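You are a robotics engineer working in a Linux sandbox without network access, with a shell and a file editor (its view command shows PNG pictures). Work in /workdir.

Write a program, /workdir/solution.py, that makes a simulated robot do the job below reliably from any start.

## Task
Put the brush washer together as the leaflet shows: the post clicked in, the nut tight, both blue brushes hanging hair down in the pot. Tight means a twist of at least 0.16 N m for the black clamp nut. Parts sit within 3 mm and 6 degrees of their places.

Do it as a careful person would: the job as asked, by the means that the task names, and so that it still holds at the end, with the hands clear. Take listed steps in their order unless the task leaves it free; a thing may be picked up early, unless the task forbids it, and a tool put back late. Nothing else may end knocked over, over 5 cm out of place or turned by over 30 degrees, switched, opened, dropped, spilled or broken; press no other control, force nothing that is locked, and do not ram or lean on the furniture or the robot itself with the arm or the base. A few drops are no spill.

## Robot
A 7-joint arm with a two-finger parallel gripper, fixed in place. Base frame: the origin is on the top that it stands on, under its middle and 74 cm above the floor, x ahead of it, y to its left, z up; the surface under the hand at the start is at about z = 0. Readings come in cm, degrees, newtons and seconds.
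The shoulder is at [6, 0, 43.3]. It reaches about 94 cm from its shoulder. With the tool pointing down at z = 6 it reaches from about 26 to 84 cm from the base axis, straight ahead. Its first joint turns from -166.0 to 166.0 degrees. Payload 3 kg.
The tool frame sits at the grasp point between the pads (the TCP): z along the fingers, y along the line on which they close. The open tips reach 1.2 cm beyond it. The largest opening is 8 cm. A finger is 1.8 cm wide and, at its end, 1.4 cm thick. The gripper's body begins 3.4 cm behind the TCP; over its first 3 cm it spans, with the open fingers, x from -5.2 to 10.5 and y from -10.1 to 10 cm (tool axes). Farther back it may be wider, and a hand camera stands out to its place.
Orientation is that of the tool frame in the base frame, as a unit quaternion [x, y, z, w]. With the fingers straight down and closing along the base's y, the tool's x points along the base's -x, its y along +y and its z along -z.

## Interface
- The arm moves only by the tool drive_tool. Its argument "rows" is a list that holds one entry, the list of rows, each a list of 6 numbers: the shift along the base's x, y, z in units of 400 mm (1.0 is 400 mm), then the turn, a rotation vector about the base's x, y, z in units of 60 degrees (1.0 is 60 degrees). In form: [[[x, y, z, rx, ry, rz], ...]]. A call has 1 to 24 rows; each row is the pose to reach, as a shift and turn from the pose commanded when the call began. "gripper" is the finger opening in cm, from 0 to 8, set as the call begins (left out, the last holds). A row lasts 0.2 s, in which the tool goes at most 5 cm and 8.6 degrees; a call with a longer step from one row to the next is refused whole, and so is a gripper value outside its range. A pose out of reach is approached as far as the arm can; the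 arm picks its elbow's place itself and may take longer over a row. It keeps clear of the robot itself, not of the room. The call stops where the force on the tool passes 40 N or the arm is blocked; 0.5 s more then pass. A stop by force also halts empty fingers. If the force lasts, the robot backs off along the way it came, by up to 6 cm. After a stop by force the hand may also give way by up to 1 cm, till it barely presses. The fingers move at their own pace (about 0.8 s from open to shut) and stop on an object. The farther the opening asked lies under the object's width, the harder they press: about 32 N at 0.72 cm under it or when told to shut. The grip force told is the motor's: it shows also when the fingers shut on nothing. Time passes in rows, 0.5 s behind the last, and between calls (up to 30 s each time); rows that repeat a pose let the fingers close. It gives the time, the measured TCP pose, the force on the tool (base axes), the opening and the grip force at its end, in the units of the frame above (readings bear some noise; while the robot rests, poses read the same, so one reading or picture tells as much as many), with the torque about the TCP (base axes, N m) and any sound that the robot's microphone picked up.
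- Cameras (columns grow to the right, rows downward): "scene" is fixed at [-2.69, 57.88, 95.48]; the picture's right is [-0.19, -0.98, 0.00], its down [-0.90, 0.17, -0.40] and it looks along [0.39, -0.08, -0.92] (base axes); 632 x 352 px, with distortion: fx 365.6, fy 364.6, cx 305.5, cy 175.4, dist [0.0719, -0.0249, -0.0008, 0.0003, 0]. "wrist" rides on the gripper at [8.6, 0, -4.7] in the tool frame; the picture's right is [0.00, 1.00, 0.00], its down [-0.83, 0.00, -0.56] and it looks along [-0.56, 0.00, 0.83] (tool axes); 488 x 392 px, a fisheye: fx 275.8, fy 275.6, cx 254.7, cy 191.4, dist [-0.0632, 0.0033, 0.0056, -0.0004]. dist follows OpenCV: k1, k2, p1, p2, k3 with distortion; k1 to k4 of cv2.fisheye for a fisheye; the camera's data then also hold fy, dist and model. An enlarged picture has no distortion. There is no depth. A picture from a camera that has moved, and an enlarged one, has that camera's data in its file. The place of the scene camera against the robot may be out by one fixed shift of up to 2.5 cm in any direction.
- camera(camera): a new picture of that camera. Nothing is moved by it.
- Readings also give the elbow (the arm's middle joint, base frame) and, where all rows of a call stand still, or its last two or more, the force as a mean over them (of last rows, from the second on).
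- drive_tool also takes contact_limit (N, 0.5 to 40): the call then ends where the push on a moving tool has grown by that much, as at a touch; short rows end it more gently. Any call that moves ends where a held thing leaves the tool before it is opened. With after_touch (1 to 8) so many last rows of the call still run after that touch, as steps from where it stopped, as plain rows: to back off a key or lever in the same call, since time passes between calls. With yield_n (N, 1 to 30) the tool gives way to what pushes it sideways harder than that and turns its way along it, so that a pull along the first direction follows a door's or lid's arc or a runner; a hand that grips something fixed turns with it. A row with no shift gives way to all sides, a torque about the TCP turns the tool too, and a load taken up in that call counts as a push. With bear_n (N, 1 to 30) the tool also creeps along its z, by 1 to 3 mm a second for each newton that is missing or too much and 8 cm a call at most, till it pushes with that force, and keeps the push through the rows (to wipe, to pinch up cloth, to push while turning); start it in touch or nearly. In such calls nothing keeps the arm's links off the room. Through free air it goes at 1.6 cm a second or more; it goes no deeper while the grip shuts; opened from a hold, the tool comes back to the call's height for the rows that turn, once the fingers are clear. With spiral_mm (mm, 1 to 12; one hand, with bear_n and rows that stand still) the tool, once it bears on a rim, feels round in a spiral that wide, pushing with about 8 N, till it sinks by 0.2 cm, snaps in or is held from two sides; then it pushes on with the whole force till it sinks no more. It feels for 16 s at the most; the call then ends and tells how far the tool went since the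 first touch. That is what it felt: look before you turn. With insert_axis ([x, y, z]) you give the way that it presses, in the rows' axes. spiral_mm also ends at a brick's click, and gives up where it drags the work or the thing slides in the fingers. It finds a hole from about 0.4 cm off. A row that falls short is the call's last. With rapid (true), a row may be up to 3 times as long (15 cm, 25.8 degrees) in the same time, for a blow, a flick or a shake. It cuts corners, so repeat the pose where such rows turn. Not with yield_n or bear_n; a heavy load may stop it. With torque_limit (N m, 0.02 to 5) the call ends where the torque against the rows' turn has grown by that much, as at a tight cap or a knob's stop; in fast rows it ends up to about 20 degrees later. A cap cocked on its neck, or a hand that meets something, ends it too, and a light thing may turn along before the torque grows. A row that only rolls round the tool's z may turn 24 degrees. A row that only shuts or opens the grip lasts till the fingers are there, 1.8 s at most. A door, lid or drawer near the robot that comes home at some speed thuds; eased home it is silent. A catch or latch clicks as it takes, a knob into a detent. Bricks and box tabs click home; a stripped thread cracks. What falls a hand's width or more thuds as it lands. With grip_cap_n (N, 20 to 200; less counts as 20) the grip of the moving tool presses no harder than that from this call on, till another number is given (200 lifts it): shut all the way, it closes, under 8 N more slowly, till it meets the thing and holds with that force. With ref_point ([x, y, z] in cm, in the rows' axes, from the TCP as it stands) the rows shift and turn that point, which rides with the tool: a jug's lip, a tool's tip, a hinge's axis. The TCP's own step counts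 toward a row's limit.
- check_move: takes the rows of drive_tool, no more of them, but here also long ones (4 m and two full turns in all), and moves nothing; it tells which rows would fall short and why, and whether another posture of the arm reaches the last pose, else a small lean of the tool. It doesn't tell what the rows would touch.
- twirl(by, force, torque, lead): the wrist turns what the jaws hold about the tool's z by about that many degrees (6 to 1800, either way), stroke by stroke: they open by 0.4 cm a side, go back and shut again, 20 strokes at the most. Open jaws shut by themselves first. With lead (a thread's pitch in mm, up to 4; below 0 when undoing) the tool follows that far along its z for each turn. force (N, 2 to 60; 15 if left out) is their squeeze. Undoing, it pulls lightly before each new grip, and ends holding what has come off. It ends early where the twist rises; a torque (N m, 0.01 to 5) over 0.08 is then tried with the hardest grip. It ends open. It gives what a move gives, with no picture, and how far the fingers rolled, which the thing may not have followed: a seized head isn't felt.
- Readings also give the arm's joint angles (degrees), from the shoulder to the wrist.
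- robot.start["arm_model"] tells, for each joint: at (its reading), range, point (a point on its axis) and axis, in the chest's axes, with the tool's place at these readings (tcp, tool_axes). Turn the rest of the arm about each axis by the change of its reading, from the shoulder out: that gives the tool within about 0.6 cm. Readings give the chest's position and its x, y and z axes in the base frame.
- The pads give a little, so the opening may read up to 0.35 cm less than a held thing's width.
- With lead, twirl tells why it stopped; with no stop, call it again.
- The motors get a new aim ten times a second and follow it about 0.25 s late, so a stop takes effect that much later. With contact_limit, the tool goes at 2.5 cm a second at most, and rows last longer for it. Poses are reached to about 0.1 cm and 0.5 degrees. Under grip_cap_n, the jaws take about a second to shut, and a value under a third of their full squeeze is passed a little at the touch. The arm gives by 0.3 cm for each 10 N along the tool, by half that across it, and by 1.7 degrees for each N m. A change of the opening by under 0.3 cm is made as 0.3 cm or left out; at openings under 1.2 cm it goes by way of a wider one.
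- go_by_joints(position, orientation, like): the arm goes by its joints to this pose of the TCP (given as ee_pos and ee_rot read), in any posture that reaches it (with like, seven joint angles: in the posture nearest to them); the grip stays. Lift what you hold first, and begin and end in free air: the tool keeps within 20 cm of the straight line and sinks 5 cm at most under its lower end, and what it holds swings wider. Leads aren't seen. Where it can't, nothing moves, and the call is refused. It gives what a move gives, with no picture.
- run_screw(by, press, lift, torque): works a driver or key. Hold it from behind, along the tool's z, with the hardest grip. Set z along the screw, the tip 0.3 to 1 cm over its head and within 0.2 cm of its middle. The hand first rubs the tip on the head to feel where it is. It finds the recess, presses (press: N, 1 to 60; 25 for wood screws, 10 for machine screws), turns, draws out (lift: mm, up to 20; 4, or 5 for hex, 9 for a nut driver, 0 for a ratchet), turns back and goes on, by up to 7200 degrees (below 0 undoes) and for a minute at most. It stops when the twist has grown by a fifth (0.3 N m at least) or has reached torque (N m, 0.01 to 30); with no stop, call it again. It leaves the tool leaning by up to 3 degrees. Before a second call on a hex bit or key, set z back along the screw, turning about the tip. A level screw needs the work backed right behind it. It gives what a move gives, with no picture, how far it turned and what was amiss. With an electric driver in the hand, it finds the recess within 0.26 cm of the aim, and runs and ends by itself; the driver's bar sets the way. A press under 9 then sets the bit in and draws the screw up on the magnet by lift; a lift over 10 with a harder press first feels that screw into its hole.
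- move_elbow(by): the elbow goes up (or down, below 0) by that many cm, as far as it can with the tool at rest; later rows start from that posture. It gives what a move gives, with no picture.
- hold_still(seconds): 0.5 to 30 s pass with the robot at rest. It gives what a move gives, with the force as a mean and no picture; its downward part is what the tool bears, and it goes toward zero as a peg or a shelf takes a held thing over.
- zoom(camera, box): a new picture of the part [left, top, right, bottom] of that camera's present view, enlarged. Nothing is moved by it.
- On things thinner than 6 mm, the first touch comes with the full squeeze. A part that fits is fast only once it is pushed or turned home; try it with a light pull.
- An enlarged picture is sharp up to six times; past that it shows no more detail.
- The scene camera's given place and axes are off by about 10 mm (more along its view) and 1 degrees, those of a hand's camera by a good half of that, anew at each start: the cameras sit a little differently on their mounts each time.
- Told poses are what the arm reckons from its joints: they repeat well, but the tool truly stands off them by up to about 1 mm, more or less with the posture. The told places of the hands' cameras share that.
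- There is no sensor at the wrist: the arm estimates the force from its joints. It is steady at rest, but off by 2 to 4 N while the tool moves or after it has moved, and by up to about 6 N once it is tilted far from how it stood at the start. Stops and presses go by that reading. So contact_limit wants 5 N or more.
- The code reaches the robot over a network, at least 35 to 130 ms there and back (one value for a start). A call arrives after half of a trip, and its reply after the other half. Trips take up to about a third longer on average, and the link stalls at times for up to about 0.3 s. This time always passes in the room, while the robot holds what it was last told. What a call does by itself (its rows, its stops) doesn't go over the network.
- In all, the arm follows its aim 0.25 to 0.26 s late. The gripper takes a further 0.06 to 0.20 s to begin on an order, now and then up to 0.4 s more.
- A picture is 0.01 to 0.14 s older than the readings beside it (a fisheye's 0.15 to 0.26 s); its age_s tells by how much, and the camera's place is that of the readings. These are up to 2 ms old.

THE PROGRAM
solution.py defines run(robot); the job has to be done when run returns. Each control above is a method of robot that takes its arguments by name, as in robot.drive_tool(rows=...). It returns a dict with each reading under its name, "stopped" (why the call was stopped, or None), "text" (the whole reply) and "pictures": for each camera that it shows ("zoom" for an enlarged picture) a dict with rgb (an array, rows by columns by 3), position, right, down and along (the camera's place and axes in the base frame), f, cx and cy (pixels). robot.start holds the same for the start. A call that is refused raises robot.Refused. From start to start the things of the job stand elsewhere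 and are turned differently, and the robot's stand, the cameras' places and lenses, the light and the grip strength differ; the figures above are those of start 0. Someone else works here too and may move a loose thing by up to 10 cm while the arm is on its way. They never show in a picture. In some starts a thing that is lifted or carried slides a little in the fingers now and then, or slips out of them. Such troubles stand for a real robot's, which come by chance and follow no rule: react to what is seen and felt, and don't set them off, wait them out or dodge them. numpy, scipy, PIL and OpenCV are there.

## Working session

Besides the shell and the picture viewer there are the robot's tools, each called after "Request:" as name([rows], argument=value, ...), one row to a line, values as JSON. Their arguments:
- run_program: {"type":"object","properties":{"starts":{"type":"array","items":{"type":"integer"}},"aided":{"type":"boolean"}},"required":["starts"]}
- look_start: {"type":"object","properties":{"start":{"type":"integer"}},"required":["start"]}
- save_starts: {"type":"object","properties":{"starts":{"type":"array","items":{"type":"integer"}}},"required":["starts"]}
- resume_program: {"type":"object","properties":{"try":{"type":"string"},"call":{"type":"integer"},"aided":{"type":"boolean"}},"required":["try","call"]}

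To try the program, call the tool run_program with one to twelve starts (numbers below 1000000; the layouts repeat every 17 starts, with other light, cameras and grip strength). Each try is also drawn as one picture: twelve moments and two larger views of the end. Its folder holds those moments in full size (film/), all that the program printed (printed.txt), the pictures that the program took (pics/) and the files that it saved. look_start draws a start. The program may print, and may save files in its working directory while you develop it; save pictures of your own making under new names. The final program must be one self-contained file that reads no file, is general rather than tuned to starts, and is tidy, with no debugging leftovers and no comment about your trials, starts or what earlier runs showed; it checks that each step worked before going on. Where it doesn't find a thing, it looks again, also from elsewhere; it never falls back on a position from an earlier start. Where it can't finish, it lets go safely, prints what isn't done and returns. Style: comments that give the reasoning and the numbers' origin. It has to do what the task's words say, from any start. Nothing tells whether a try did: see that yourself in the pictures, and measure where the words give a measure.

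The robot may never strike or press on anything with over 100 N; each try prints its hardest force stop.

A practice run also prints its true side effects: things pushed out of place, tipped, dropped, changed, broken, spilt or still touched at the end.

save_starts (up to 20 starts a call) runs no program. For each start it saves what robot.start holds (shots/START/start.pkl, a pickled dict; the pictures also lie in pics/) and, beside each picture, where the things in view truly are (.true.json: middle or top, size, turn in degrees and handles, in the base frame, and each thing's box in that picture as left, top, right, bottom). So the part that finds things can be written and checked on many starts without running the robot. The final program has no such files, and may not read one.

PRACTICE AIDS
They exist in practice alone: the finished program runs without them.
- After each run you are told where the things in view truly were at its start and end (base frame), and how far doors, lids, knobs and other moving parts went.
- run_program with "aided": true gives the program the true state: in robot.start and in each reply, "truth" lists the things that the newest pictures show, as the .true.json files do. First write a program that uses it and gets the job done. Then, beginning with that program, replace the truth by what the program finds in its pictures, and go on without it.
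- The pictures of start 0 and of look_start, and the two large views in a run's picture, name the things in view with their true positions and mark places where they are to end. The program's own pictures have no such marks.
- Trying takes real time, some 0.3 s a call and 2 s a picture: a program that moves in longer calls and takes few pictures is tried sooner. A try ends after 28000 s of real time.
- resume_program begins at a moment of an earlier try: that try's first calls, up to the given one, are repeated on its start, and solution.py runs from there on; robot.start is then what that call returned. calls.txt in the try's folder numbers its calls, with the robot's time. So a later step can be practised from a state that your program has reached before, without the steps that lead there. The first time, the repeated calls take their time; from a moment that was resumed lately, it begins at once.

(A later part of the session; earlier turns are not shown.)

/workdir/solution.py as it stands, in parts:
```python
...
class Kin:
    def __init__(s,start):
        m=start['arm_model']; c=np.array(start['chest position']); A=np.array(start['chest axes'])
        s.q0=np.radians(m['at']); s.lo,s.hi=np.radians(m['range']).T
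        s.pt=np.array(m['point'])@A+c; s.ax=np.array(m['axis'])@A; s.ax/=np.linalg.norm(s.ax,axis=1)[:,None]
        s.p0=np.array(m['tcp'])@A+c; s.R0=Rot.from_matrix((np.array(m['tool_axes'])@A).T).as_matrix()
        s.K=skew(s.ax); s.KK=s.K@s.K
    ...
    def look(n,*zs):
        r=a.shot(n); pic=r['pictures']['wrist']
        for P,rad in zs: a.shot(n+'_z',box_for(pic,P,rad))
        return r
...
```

View /workdir/tmp/a.png

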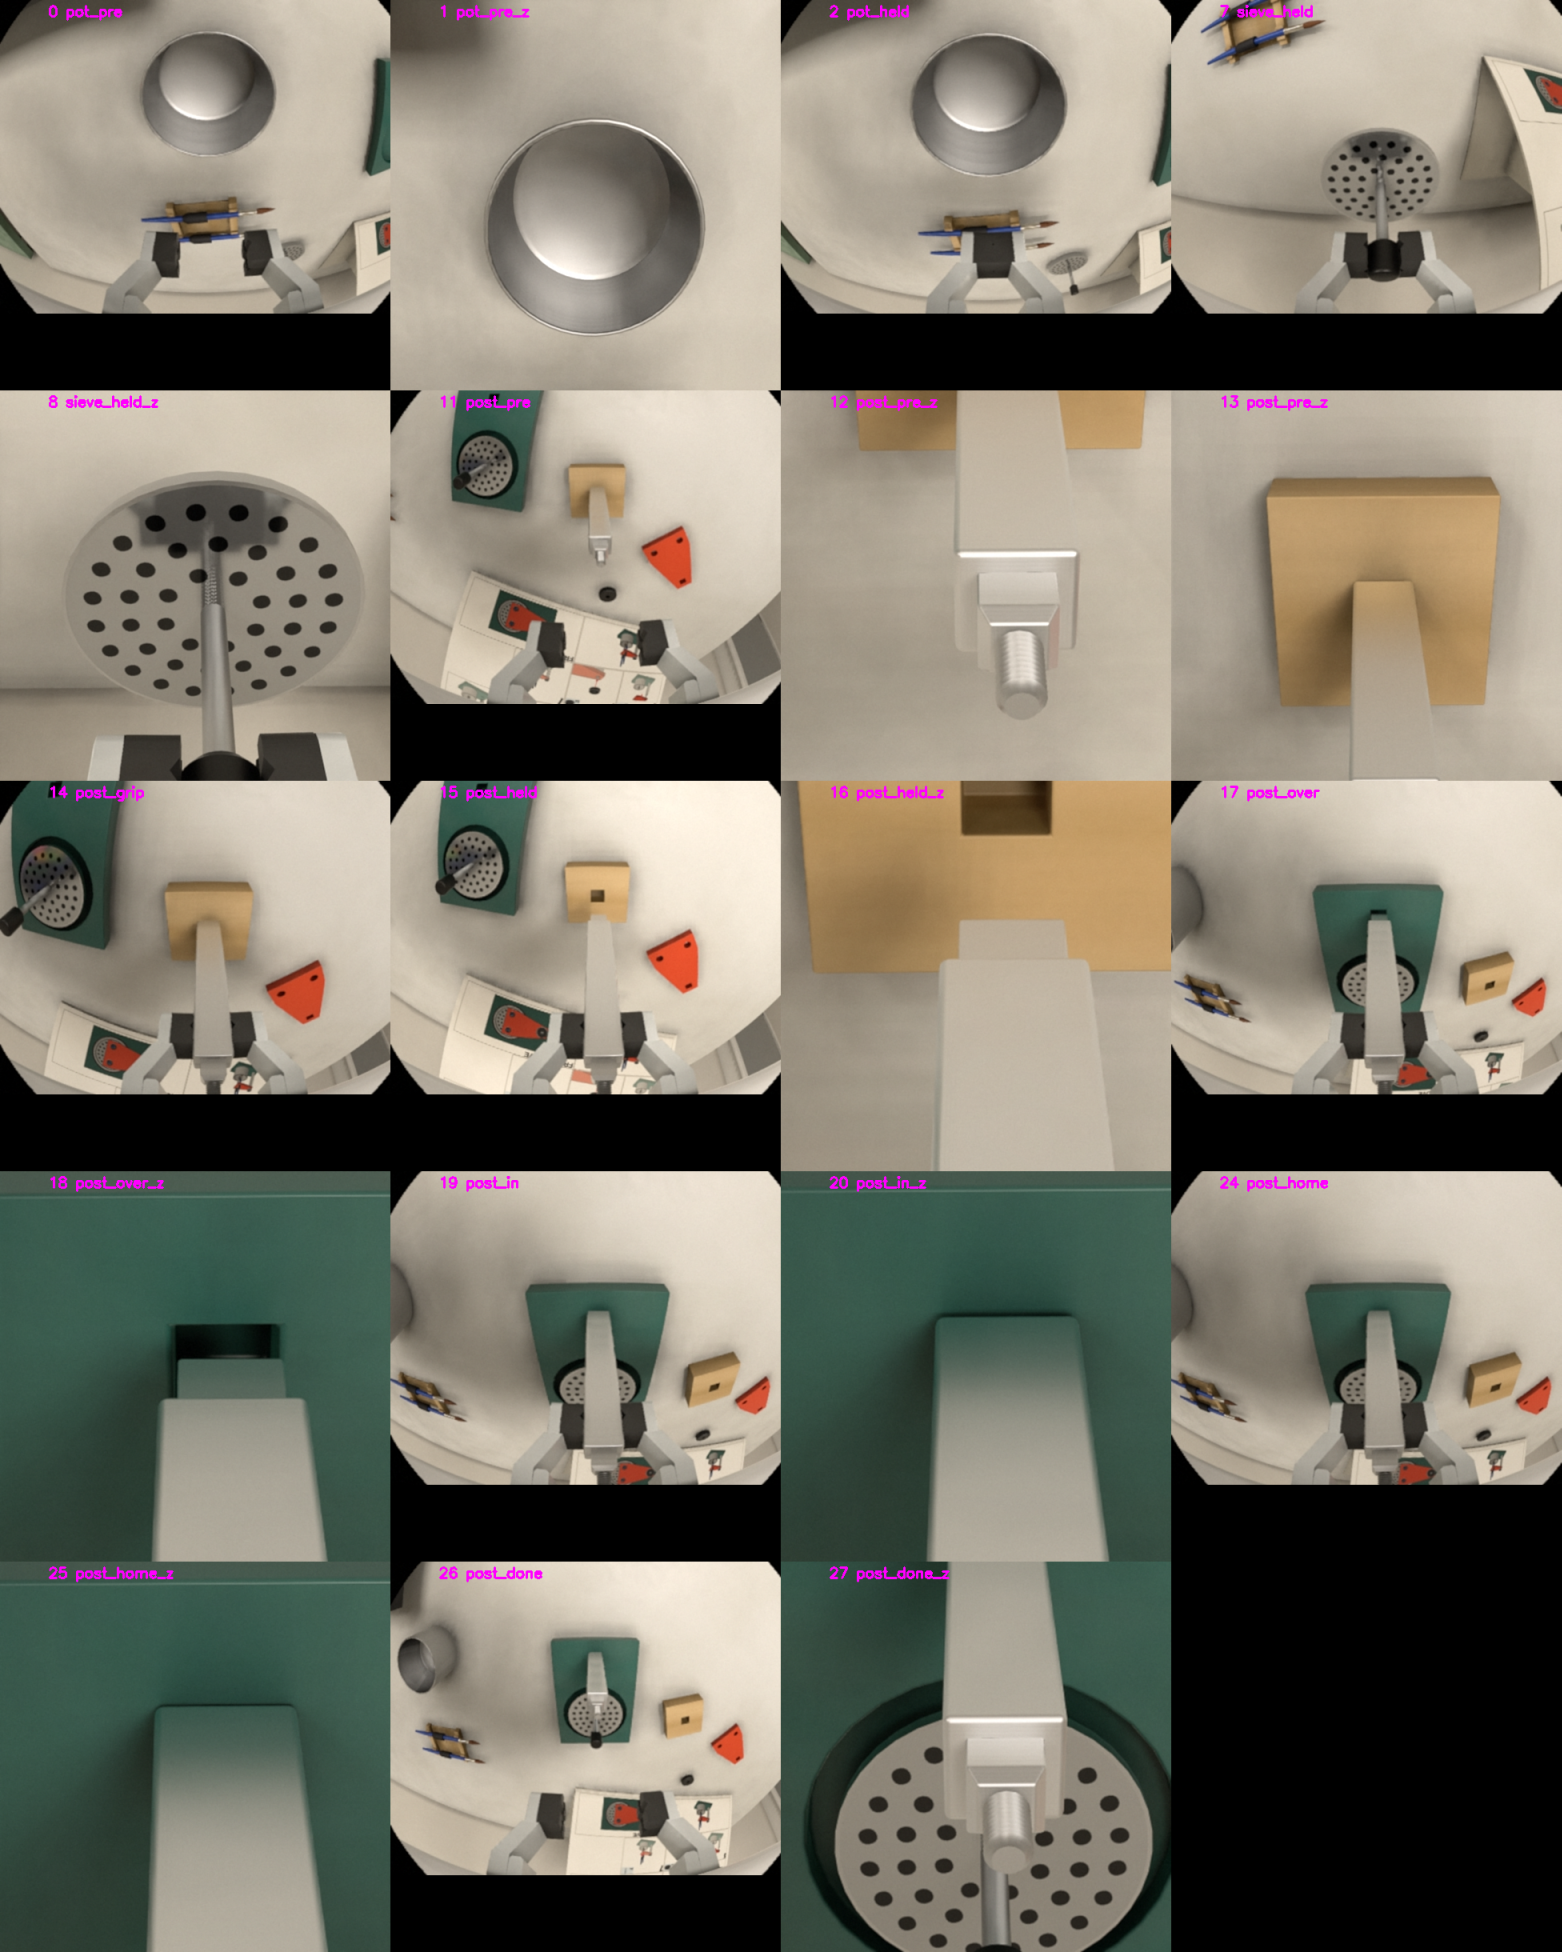

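```bash
cd /workdir; mkdir -p src; cat > src/00_head.py <<'E'
"""Puts the brush washer together in the leaflet's order: pot, sieve, post, hanger, nut, brushes.

The hand camera first surveys the table and is calibrated on the foot.  Each part is then measured
just before it is gripped, and again in the fingers above its place, by fitting its known edges to
the pictures.  It is set in under force limits and looked at once more before the next step begins.

Lengths are in cm, forces in N, angles in degrees (joint vectors in radians).  A pose is a 4x4
matrix in the base frame.
"""
import heapq

import cv2
import numpy as np
from scipy import ndimage
from scipy.optimize import least_squares
from scipy.spatial.transform import Rotation


class Setback(Exception):
    """A step did not go as planned; it may be tried again after a fresh look."""


# ---------------------------------------------------------------- poses

UP = np.array([0.0, 0.0, 1.0])


def shift(x=0.0, y=0.0, z=0.0):
    pose = np.eye(4)
    pose[:3, 3] = x, y, z
    return pose


def turn(x=0.0, y=0.0, z=0.0):
    """The pose that turns by this rotation vector."""
    pose = np.eye(4)
    pose[:3, :3] = cv2.Rodrigues(np.radians([x, y, z], dtype=float))[0]
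    return pose


def inverse(pose):
    return np.linalg.inv(pose)


def carry(pose, points):
    """Points given in the frame of the pose, in the frame that the pose is given in."""
    return np.asarray(points, float) @ pose[:3, :3].T + pose[:3, 3]


def unit(vectors):
    return vectors / np.maximum(np.linalg.norm(vectors, axis=-1, keepdims=True), 1e-12)


def heading(pose):
    return np.degrees(np.arctan2(pose[1, 0], pose[0, 0]))


def tilt(pose):
    return np.degrees(np.arccos(np.clip(pose[2, 2], -1, 1)))


def gap(a, b):
    return np.linalg.norm(a[:3, 3] - b[:3, 3])


def raised(pose, height):
    return shift(z=height) @ pose


def backed(tool, distance):
    """The tool pose drawn back along its fingers."""
    return tool @ shift(z=-distance)


def rotation_vectors(matrices):
    """Rotation vectors (radians) of a stack of rotation matrices."""
    m = matrices
    axis = np.stack([m[..., 2, 1] - m[..., 1, 2], m[..., 0, 2] - m[..., 2, 0],
                     m[..., 1, 0] - m[..., 0, 1]], -1)
    angle = np.arctan2(np.linalg.norm(axis, axis=-1), np.trace(m, axis1=-2, axis2=-1) - 1)
    return unit(axis) * angle[..., None]


def fingers_down(yaw=0.0, lean=0.0):
    """Tool turned so that its camera side heads to yaw; a positive lean lifts the camera side."""
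    return turn(z=yaw) @ turn(x=180) @ turn(y=lean)


E
cat > src/10_parts.py <<'E'
# ---------------------------------------------------------------- the parts
# Sizes were measured in close-up pictures.  The parts' own frames have z up as assembled, and:
#   foot    origin under its middle, x towards the round recess
#   pot, sieve, nut    origin under their middle
#   post    origin at the shoulder that sits on the foot
#   hanger  origin under its square hole, x towards the brush holes
#   brush   origin at the collar's face that rests on the hanger
#   leaflet origin at the middle of its front's lower edge, y to its back

FOOT_HALF, FOOT_TOP = (7.8, 5.2), 1.8
SOCKET_X, RECESS_X, RECESS_RADIUS, RECESS_FLOOR = -5.49, 2.5, 4.3, 1.0
POT_RADIUS, POT_TOP, POT_WALL = 4.2, 6.0, 0.1
SIEVE_RADIUS, SIEVE_DISC, SIEVE_TOP, KNOB_RADIUS, KNOB_BOTTOM = 3.6, 0.4, 7.0, 0.7, 5.2
POST_HALF, POST_SHOULDER, POST_TOP, POST_BOTTOM = 0.8, 10.0, 12.0, -1.4
BLOCK_HALF, BLOCK_TOP = 3.0, 2.0
HANGER_OUTLINE = [(-1.3, -1.3), (6.5, -3.2), (9.4, -3.2), (9.4, 3.2), (6.5, 3.2), (-1.3, 1.3)]
HANGER_TOP, SQUARE_HALF, HOLES, HOLE_RADIUS = 1.0, 0.53, ((8.0, -2.0), (8.0, 2.0)), 0.48
NUT_RADIUS, NUT_TOP, PITCH = 1.4, 1.3, 0.1
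BRUSH_END, BRUSH_TIP, COLLAR_RADIUS, SHAFT_RADIUS, BRUSH_ON_REST = 8.5, -8.5, 0.7, 0.39, 1.6
LEAFLET_HALF, LEAFLET_RIDGE, LEAFLET_DEPTH = 21.0, (13.4, 26.5), 19.3

# Where the parts belong, in the foot's frame.
SEAT = {"pot": shift(RECESS_X, 0, RECESS_FLOOR),
        "sieve": shift(RECESS_X, 0, RECESS_FLOOR + POT_WALL),
        "post": shift(SOCKET_X, 0, FOOT_TOP),
        "hanger": shift(SOCKET_X, 0, FOOT_TOP + POST_SHOULDER),
        "nut": shift(SOCKET_X, 0, FOOT_TOP + POST_SHOULDER + HANGER_TOP)}

# Things as obstacles: upright prisms (x, y, half x, half y, radius of rounding, bottom, top).
SOLIDS = {
    "foot": [(0, 0, *FOOT_HALF, 0, 0, FOOT_TOP)],
    "pot": [(0, 0, 0, 0, POT_RADIUS, 0, POT_TOP)],
    "sieve": [(0, 0, 0, 0, SIEVE_RADIUS, 0, SIEVE_DISC), (0, 0, 0, 0, KNOB_RADIUS, 0, SIEVE_TOP)],
    "post": [(0, 0, POST_HALF, POST_HALF, 0, POST_BOTTOM, POST_SHOULDER),
             (0, 0, 0, 0, 0.4, POST_SHOULDER, POST_TOP)],
    "block": [(0, 0, BLOCK_HALF, BLOCK_HALF, 0, 0, BLOCK_TOP)],
    "hanger": [(6.2, 0, 3.2, 3.2, 0, 0, HANGER_TOP), (0.9, 0, 2.2, 2.1, 0, 0, HANGER_TOP)],
    "nut": [(0, 0, 0, 0, NUT_RADIUS, 0, NUT_TOP)],
    "brush": [(0, 0, 0, 0, SHAFT_RADIUS, BRUSH_TIP, BRUSH_END), (0, 0, 0, 0, COLLAR_RADIUS, 0, 3)],
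    "rest": [(-3.8, 0, 0.5, 3.9, 0, 0, 1.6), (3.8, 0, 0.5, 3.9, 0, 0, 1.6)],
    # The plate that the robot is bolted to, the arm's pedestal and the camera's pole.
    "robot": [(-2.5, 6.5, 17, 17.5, 0, 0, 10), (2, 0, 4, 0, 8.5, 0, 25), (-13, 18, 0, 0, 5, 0, 120)],
}


def kind(name):
    """'brush 1' and 'brush 2' are both of the kind 'brush'."""
    return name.split()[0]


def balls_of(name):
    """Balls (x, y, z, radius) that roughly fill a part, to keep it clear of things when carried."""
    balls = []
    for x, y, half_x, half_y, rounding, bottom, top in SOLIDS[kind(name)]:
        half = np.array([half_x + rounding, half_y + rounding, (top - bottom) / 2])
        radius = max(half.min(), 0.5) if half.min() < 2 else 1.5
        spans = [np.linspace(-h, h, int(np.ceil(h / max(radius, 0.8))) + 1)
                 for h in np.maximum(half - radius, 0)]
        grid = np.stack(np.meshgrid(*spans), -1).reshape(-1, 3)
        if rounding:
            reach = np.maximum(np.hypot(grid[:, 0], grid[:, 1]), 1e-6)
            grid[:, :2] *= np.minimum(1, max(rounding - radius, 0) / reach)[:, None]
        balls.append(np.c_[grid + (x, y, (bottom + top) / 2), np.full(len(grid), radius)])
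    return np.concatenate(balls)


class World(dict):
    """The last seen pose of each thing, by name."""

    def __init__(self):
        super().__init__(robot=np.eye(4))
        self.table = 0.0

    def distance(self, points, skip=()):
        """How far each point is from the nearest thing; negative inside one."""
        nearest = np.full(points.shape[:-1], 99.0) if "table" in skip else points[..., 2] - self.table
        for name, pose in self.items():
            if name in skip:
                continue
            x, y, z = np.moveaxis((points - pose[:3, 3]) @ pose[:3, :3], -1, 0)
            if name == "wall":
                nearest = np.minimum(nearest, -y)
            elif name == "leaflet":
                back, top = LEAFLET_RIDGE
                front = (z * back - y * top) / np.hypot(back, top)
                rear = ((y - LEAFLET_DEPTH) * top + z * (LEAFLET_DEPTH - back)) / np.hypot(LEAFLET_DEPTH - back, top)
                nearest = np.minimum(nearest, beyond(np.maximum(np.maximum(front, rear), z - top),
                                                     np.abs(x) - LEAFLET_HALF))
            else:
                for cx, cy, half_x, half_y, rounding, bottom, top in SOLIDS[kind(name)]:
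                    side = beyond(np.abs(x - cx) - half_x, np.abs(y - cy) - half_y) - rounding
                    nearest = np.minimum(nearest, beyond(side, np.maximum(bottom - z, z - top)))
        return nearest


def beyond(a, b):
    """Signed distance from a corner, given the signed distances from its two square faces."""
    return np.hypot(np.maximum(a, 0), np.maximum(b, 0)) + np.minimum(np.maximum(a, b), 0)


E
cat > src/20_plan.py <<'E'
# ---------------------------------------------------------------- the arm's shape, postures and paths

FINGER_REACH, FINGER_HALF = 1.2, 0.9     # the tips beyond the TCP, and half a finger's width

# The hand as balls in the tool frame: body, the block on its back, camera and stalk, flange, wrist.
HAND_BALLS = np.array(
    [(x, y, -4.4, 1.0) for x in (-2, 0, 2) for y in np.linspace(-9.1, 9.1, 11)]
    + [(0, y, z, 3.1) for y in (-7.2, -3.6, 0, 3.6, 7.2) for z in (-6.8, -11.0)]
    + [(-4.2, y, z, 1.0) for y in (-1.2, 1.2) for z in (-4.6, -7.2)]
    + [(9.0, 0, -5.3, 2.1), (6.3, 0, -6.8, 1.2), (4.0, 0, -7.8, 1.2)]
    + [(0, 0, -13.7, 5.0), (0, 0, -19.5, 5.5), (0, 0, -23.5, 5.5)])
HAND_MARGIN, ARM_MARGIN = 0.5, 1.5       # least room; the elbow's place is less certain than the hand's


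def finger_balls(opening):
    half = opening / 2
    one = [(x, half + y, z, 0.45) for x in (-0.5, 0.5) for y in (0.45, 0.95) for z in (0.75, -0.3)]
    one = np.array(one + [(0, half + 1.4, -1.5, 0.9), (0, half + 1.9, -2.8, 0.9)])
    return np.r_[one, one * (1, -1, 1, 1)]


class Planner:
    """Kinematics from the arm's model, and the choice of postures and paths that keep clear."""

    def __init__(self, start, world):
        model, axes = start["arm_model"], np.array(start["chest axes"])
        self.world = world
        self.zero = np.radians(model["at"])
        self.low, self.high = np.radians(model["range"]).T
        self.points = np.array(model["point"]) @ axes + start["chest position"]
        self.axes = unit(np.array(model["axis"]) @ axes)
        self.cross = np.cross(np.eye(3), self.axes[:, None])
        self.tool = shift(*(np.array(model["tcp"]) @ axes + start["chest position"]))
        self.tool[:3, :3] = Rotation.from_matrix((np.array(model["tool_axes"]) @ axes).T).as_matrix()
        self.shoulder = self.points[1]
        self.random = np.random.default_rng(0)

    def forward(self, joints):
        """Tool poses, and each joint's point and axis, for a stack of postures."""
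        count = len(joints)
        pose = np.tile(np.eye(4), (count, 1, 1))
        points, axes = np.zeros((2, count, 7, 3))
        for j, (point, axis, cross) in enumerate(zip(self.points, self.axes, self.cross)):
            points[:, j] = pose[:, :3, :3] @ point + pose[:, :3, 3]
            axes[:, j] = pose[:, :3, :3] @ axis
            angle = (joints[:, j] - self.zero[j])[:, None, None]
            pose[:, :3, :3] = pose[:, :3, :3] @ (np.eye(3) + np.sin(angle) * cross
                                                 + (1 - np.cos(angle)) * (cross @ cross))
            pose[:, :3, 3] = points[:, j] - pose[:, :3, :3] @ point
        return pose @ self.tool, points, axes

    def solve(self, poses, joints, rounds=45, relax=1.0):
        """Damped least-squares postures for the poses, and whether each is reached.

        With relax, the spare freedom draws the joints off their ends and the elbow upright."""
        arm = 30.0                       # cm that count as much as one radian
        middle, half = (self.low + self.high) / 2, (self.high - self.low) / 2
        for count in range(rounds + 1):
            now, points, axes = self.forward(joints)
            error = np.c_[(poses[:, :3, 3] - now[:, :3, 3]) / arm,
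                          rotation_vectors(poses[:, :3, :3] @ now[:, :3, :3].swapaxes(1, 2))]
            if count == rounds:
                return joints, np.linalg.norm(error, axis=1) * arm < 0.1
            columns = np.concatenate([np.cross(axes, now[:, None, :3, 3] - points) / arm, axes], 2)
            jacobian = columns.swapaxes(1, 2)
            drift = -0.3 * ((joints - middle) / half) ** 9
            drift[:, 2] -= 0.05 * joints[:, 2]
            drift *= relax * (count < rounds - 8)
            wanted = error[..., None] - jacobian @ drift[..., None]
            step = drift + (columns @ np.linalg.solve(jacobian @ columns + 1e-3 * np.eye(6), wanted))[..., 0]
            step /= np.maximum(np.abs(step).max(1, keepdims=True) / 0.4, 1)
            joints = np.clip(joints + step, self.low + 0.04, self.high - 0.04)

    def room(self, poses, balls, skip=()):
        """The least distance between the things and balls that ride on each of the poses."""
        centres = balls[:, :3] @ poses[:, :3, :3].swapaxes(1, 2) + poses[:, None, :3, 3]
        return (self.world.distance(centres, skip) - balls[:, 3]).min(1)

    def arm_room(self, points, axes):
        """The same for elbow, forearm and wrist, whose strut lies to one side of the sixth joint."""
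        elbow, wrist, along, side = points[:, 3], points[:, 4], axes[:, 4], axes[:, 5]
        centres = np.stack([elbow, wrist - 30 * along, wrist - 22 * along, wrist - 14 * along + 7 * side,
                            wrist - 7 * along + 8 * side, wrist + 7 * side, wrist], 1)
        return (self.world.distance(centres) - (8, 6.5, 6, 4.5, 4.5, 5.5, 6)).min(1)

    def strain(self, joints):
        """A cost for postures near a joint's end, near the stretched arm or with the elbow swung out."""
        spare = np.degrees(np.minimum(joints - self.low, self.high - joints))
        stretch = np.maximum(60 - np.degrees(joints[:, 3]), 0)       # the arm is straight at 27
        return ((np.maximum(15 - spare, 0) / 7) ** 2).sum(1) + (stretch / 11) ** 2 \
            + 0.4 * np.abs(joints[:, 2]) + 0.2 * np.abs(joints[:, 4])

    def rate(self, moves, joints, opening, skip=(), load=None):
        """Costs (inf where it can't be done) and first postures of moves, each a run of tool poses.

        The fingers, and a load, may touch the things named in skip."""
        moves = np.array(moves)
        count, steps = moves.shape[:2]
        flat = moves.reshape(-1, 4, 4)
        room = self.room(flat, HAND_BALLS) - HAND_MARGIN
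        near = finger_balls(opening) if load is None else np.r_[finger_balls(opening), load]
        fingers = self.room(flat, near, (*skip, "table"))
        room = np.minimum(room, np.where(fingers > 0, 1.5 + fingers, -1)).reshape(count, steps).min(1)
        costs, postures = np.full(count, np.inf), np.zeros((count, 7))
        free = np.flatnonzero(room > 0)
        if not len(free):
            return costs, postures

        # Seeds: the wrist straight or rolled to either side, the last joint at either side of its middle.
        seeds = np.array([(0, 0.3, 0, 2.1, roll, 0.6 + 0.3 * abs(roll), last)
                          for roll in (0, 1.3, -1.3) for last in (-2.4, -0.8, 0.8)])
        index = np.repeat(free, len(seeds))
        trial = np.tile(seeds, (len(free), 1))
        wrist = moves[index, -1, :3, 3] - 20 * moves[index, -1, :3, 2] - self.shoulder
        trial[:, 0] = np.arctan2(wrist[:, 1], wrist[:, 0])
        trial, reached = self.solve(moves[index, steps // 2], trial)
        index, trial = index[reached], trial[reached]
        if not len(index):
            return costs, postures
        first, reached = self.solve(moves[index, 0], trial, 15, 0)
        trial, strain, least = first, 0, room[index]
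        for step in range(steps):
            trial, there = self.solve(moves[index, step], trial, 10, 0)
            reached &= there
            strain = np.maximum(strain, self.strain(trial))
            least = np.minimum(least, self.arm_room(*self.forward(trial)[1:]) - ARM_MARGIN)
        cost = strain + 0.5 * np.maximum(3 - least, 0) ** 2 + 0.15 * np.abs(first - joints).sum(1)
        for i in np.flatnonzero(reached & (least > 0)):
            if cost[i] < costs[index[i]]:
                costs[index[i]], postures[index[i]] = cost[i], first[i]
        return costs, postures

    def path(self, start, goal, balls):
        """Postures from start to goal between which the joints can run evenly without touching."""
        def room(joints):
            poses, points, axes = self.forward(joints)
            return np.minimum(self.room(poses, balls), self.arm_room(points, axes) - 1), poses

        ends = np.array([start, goal])
        end_room, end_poses = room(ends)

        def clear(a, b, margin):
            # The margin wanted on the way narrows to what there is at the two ends.
            joints = np.linspace(a, b, int(np.abs(a - b).max() / 0.03) + 3)
            found, poses = room(joints)
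            away = np.linalg.norm(poses[:, None, :3, 3] - end_poses[:, :3, 3], axis=2)
            return (found >= np.minimum(margin, (0.8 * end_room - 0.1 + 0.15 * away).min(1))).all()

        # Stations on the way: both ends lifted, and postures with the hand high and drawn in.
        lifts = np.array([raised(pose, height) for pose in end_poses for height in (6, 13, 22)])
        lifted, reached = self.solve(lifts, np.repeat(ends, 3, 0), 20, 0)
        mix = self.random.random((45, 1))
        loose = start * mix + goal * (1 - mix) + self.random.normal(0, 0.25, (45, 7))
        loose[:, 1] -= self.random.uniform(0.1, 0.8, 45)
        own = np.repeat(ends, 4, 0)
        own[:, 1] -= np.tile((0.1, 0.2, 0.35, 0.55), 2)
        stations = np.clip(np.r_[lifted[reached], own, loose], self.low + 0.1, self.high - 0.1)
        nodes = np.r_[ends, stations[room(stations)[0] > 3]]
        lengths = np.linalg.norm((nodes[:, None] - nodes) * (1.5, 1.5, 1, 1, 0.6, 0.6, 0.3), axis=2)
        for margin in (4.0, 2.0):
            queue, done = [(0.0, 0.0, [0])], set()
            while queue:
                _, length, route = heapq.heappop(queue)
                here = route[-1]
                if here in done or (len(route) > 1 and not clear(nodes[route[-2]], nodes[here], margin)):
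                    continue
                if here == 1:
                    return nodes[route]
                done.add(here)
                for other in set(range(len(nodes))) - done:
                    further = length + lengths[here, other] + 0.1
                    heapq.heappush(queue, (further + lengths[other, 1], further, route + [other]))
        raise Setback("no clear way for the arm")


E
cat > src/30_arm.py <<'E'
# ---------------------------------------------------------------- moving

class Arm:
    """Moves the robot and keeps track of its last readings and of the pose last commanded."""

    def __init__(self, robot, planner):
        self.robot, self.planner = robot, planner
        self.opening = 8.0
        self.load = None                 # balls of the held part, in the tool frame
        self.heard = ""
        self.note(robot.start)
        self.aim = self.pose

    def note(self, reply):
        self.reply = reply
        self.pose = shift(*reply["ee_pos"])
        self.pose[:3, :3] = Rotation.from_quat(reply["ee_rot"]).as_matrix()
        self.joints = np.radians(reply["joint angles"])
        self.width = reply["width"]
        self.force = np.array(reply.get("mean force", reply["wrist_force"]))
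        self.heard += " " + str(reply.get("heard", ""))
        return reply

    def rows_to(self, goal, fractions):
        move = (goal[:3, 3] - self.aim[:3, 3]) / 40
        spin = np.degrees(rotation_vectors(goal[:3, :3] @ self.aim[:3, :3].T)) / 60
        return [[(np.r_[move, spin] * fraction).tolist() for fraction in fractions]]

    def line(self, goal, step=3.0, rest=0, **options):
        """Goes straight to the pose, step cm a row, and rests there; False if it was stopped."""
        while True:
            angle = np.degrees(np.linalg.norm(rotation_vectors(goal[:3, :3] @ self.aim[:3, :3].T)))
            count = max(int(np.ceil(max(gap(goal, self.aim) / step, angle / 6))), 1)
            now = min(count, 24 - rest)
            fractions = [(i + 1) / count for i in range(now)] + [1.0] * (rest if now == count else 0)
            rows = self.rows_to(goal, fractions)
            if self.note(self.robot.drive_tool(rows=rows, **options))["stopped"]:
                self.aim = self.pose
                return False
            if now == count:
                self.aim = goal
                return True
            last = np.array(rows[0][-1])
            position = self.aim[:3, 3] + 40 * last[:3]
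            self.aim = turn(*(60 * last[3:])) @ self.aim
            self.aim[:3, 3] = position

    def grip(self, opening, **options):
        self.opening = opening
        self.note(self.robot.drive_tool(rows=[[[0.0] * 6]], gripper=opening, **options))
        return self.width

    def travel(self, goal, posture):
        """Goes to the pose, in that posture, by a path that keeps clear of everything known."""
        balls = np.r_[HAND_BALLS, finger_balls(self.width)]
        route = self.planner.path(self.joints, posture, balls if self.load is None else np.r_[balls, self.load])
        # Short legs keep the robot's own joint motion near the one that was checked.
        legs = np.concatenate([np.linspace(a, b, int(np.abs((b - a) * (1, 1, 1, 1, 1, 1, 0.5)).max() / 0.8) + 2)[1:]
                               for a, b in zip(route, route[1:])])
        poses = self.planner.forward(legs)[0]
        poses[-1] = goal
        for pose, joints in zip(poses, legs):
            try:
                reply = self.robot.go_by_joints(
                    position=pose[:3, 3].tolist(), like=np.degrees(joints).tolist(),
                    orientation=Rotation.from_matrix(pose[:3, :3]).as_quat().tolist())
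            except self.robot.Refused as refusal:
                raise Setback(f"the arm refused its way ({refusal})")
            self.note(reply)
            self.aim = self.pose if reply["stopped"] else pose
            if reply["stopped"] or gap(self.pose, pose) > 1:
                raise Setback(f"the arm was stopped on its way ({reply['stopped']})")


E
cat > dev_collect.py <<'E'
import pickle
def from_truth(world,truth,brushes):
    for t in truth:
        n=t['name']; x,y,z=t['centre']; yaw=t['yaw']
        if 'foot' in n: world['foot']=shift(x,y)@turn(z=yaw)
        elif 'pot' in n: world['pot']=shift(x,y)
        elif 'sieve' in n: world['sieve']=shift(x,y)
        elif 'hanger' in n: world['hanger']=shift(x,y)@turn(z=yaw)@shift(-4.05)
        elif 'post' in n: world['post']=shift(x,y,2)@turn(z=yaw); world['block']=shift(x,y)@turn(z=yaw)
        elif 'nut' in n: world['nut']=shift(x,y)
        elif 'rest' in n: world['rest']=shift(x,y)@turn(z=yaw)
        elif 'leaflet' in n: world['leaflet']=shift(x,y)@turn(z=yaw)@shift(0,-9.65)
        elif 'wash brush' in n:
            if all(np.hypot(x-a,y-b)>1 for a,b in brushes):
                brushes.append((x,y)); world[f'brush {len(brushes)}']=shift(x,y,1.6)@turn(z=yaw)@turn(x=90)
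def run(robot):
    world=World(); pl=Planner(robot.start,world); arm=Arm(robot,pl); log=[]; br=[]; T=list(robot.start['truth'])
    from_truth(world,T,br)
    def shot(n,box=None):
        r=robot.camera(camera='wrist') if box is None else robot.zoom(camera='wrist',box=box)
        log.append((n,list(r['pictures'].values())[0],{k:v for k,v in arm.reply.items() if k!='pictures'})); T.extend(r['truth']); from_truth(world,r['truth'],br)
    try:
        arm.line(raised(arm.aim,45-arm.aim[2,3]))
        d=world['foot'][:3,3]-pl.shoulder; az=np.degrees(np.arctan2(d[1],d[0]))
        for a in (az-35,az+35,az):
            P=shift(*pl.shoulder[:2],50)@turn(z=a)@shift(34)@fingers_down(180,15)
            c,q=pl.rate([[P]],arm.joints,8); print(a,c,np.degrees(q).round())
            try: arm.travel(P,q[0]); shot('over')
            except Setback as e: print(e)
        print({k:(v[:3,3].round(1),round(heading(v))) for k,v in world.items()})
        F=world['foot']@shift(z=1.8)
        for yaws,lean,dist in (((170,180,190,160,200),0,22),((250,265,280,235),-20,22),((90,75,105,60,45,20),0,26),((0,330,30,300,60,270),20,22)):
            M=[[shift(*F[:3,3])@fingers_down(az+y,l)@turn(y=-o)@shift(z=-dd)@turn(y=o)@shift(-8.6,0,4.7)] for y in yaws for l,o in((lean,max(12,lean+10) if lean>=0 else 15),) for dd in (dist,dist+5)]
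            c,q=pl.rate(M,arm.joints,8); i=c.argmin(); print(c.round(1))
            if np.isfinite(c[i]):
                try: arm.travel(M[i][0],q[i]); arm.line(arm.aim,rest=1); shot('cal'); print(np.degrees(q[i]).round(),arm.reply['joint angles'],arm.reply['clock'])
                except Setback as e: print(e)
    finally: pickle.dump((log,T,dict(world)),open('log.pkl','wb'))
E
cat src/00_head.py src/10_parts.py src/20_plan.py src/30_arm.py dev_collect.py > solution.py; python3 -c "
import solution as s,pickle,time,numpy as np
st=pickle.load(open('shots/0/start.pkl','rb'));w=s.World();p=s.Planner(st,w)
print(p.forward(np.radians([st['joint angles']]))[0].round(2))
t=time.time();c,q=p.rate([[s.shift(40,30,20)@s.fingers_down(y,l),s.shift(40,30,10)@s.fingers_down(y,l)] for y in range(0,360,15) for l in (-20,0,20)],np.radians(st['joint angles']),8);print(time.time()-t,c.round(1))
print([len(s.balls_of(n)) for n in ('pot','sieve','post','hanger','nut','brush')])
"
```

```text
[[[-1.   -0.   -0.   46.87]
  [-0.    1.    0.   12.55]
  [ 0.    0.   -1.   30.03]
  [ 0.    0.    0.    1.  ]]]
0.15634417533874512 [0.8 0.6 1.  0.8 0.6 1.2 0.8 0.7 1.3 0.9 0.9 1.4 1.  1.1 1.1 1.1 1.3 1.
 1.6 1.5 0.9 4.1 1.  0.8 2.3 0.8 0.6 1.3 0.5 0.5 1.2 0.3 0.4 1.1 0.3 0.4
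 1.1 0.2 0.3 0.9 0.2 0.3 0.9 0.2 0.3 1.1 0.3 0.3 0.8 0.3 0.4 1.  0.3 0.4
 1.  0.3 0.5 1.  0.4 0.5 0.9 0.4 0.6 0.8 0.5 0.7 0.8 0.6 0.8 0.8 0.6 0.9]
[18, 30, 10, 37, 4, 13]
```

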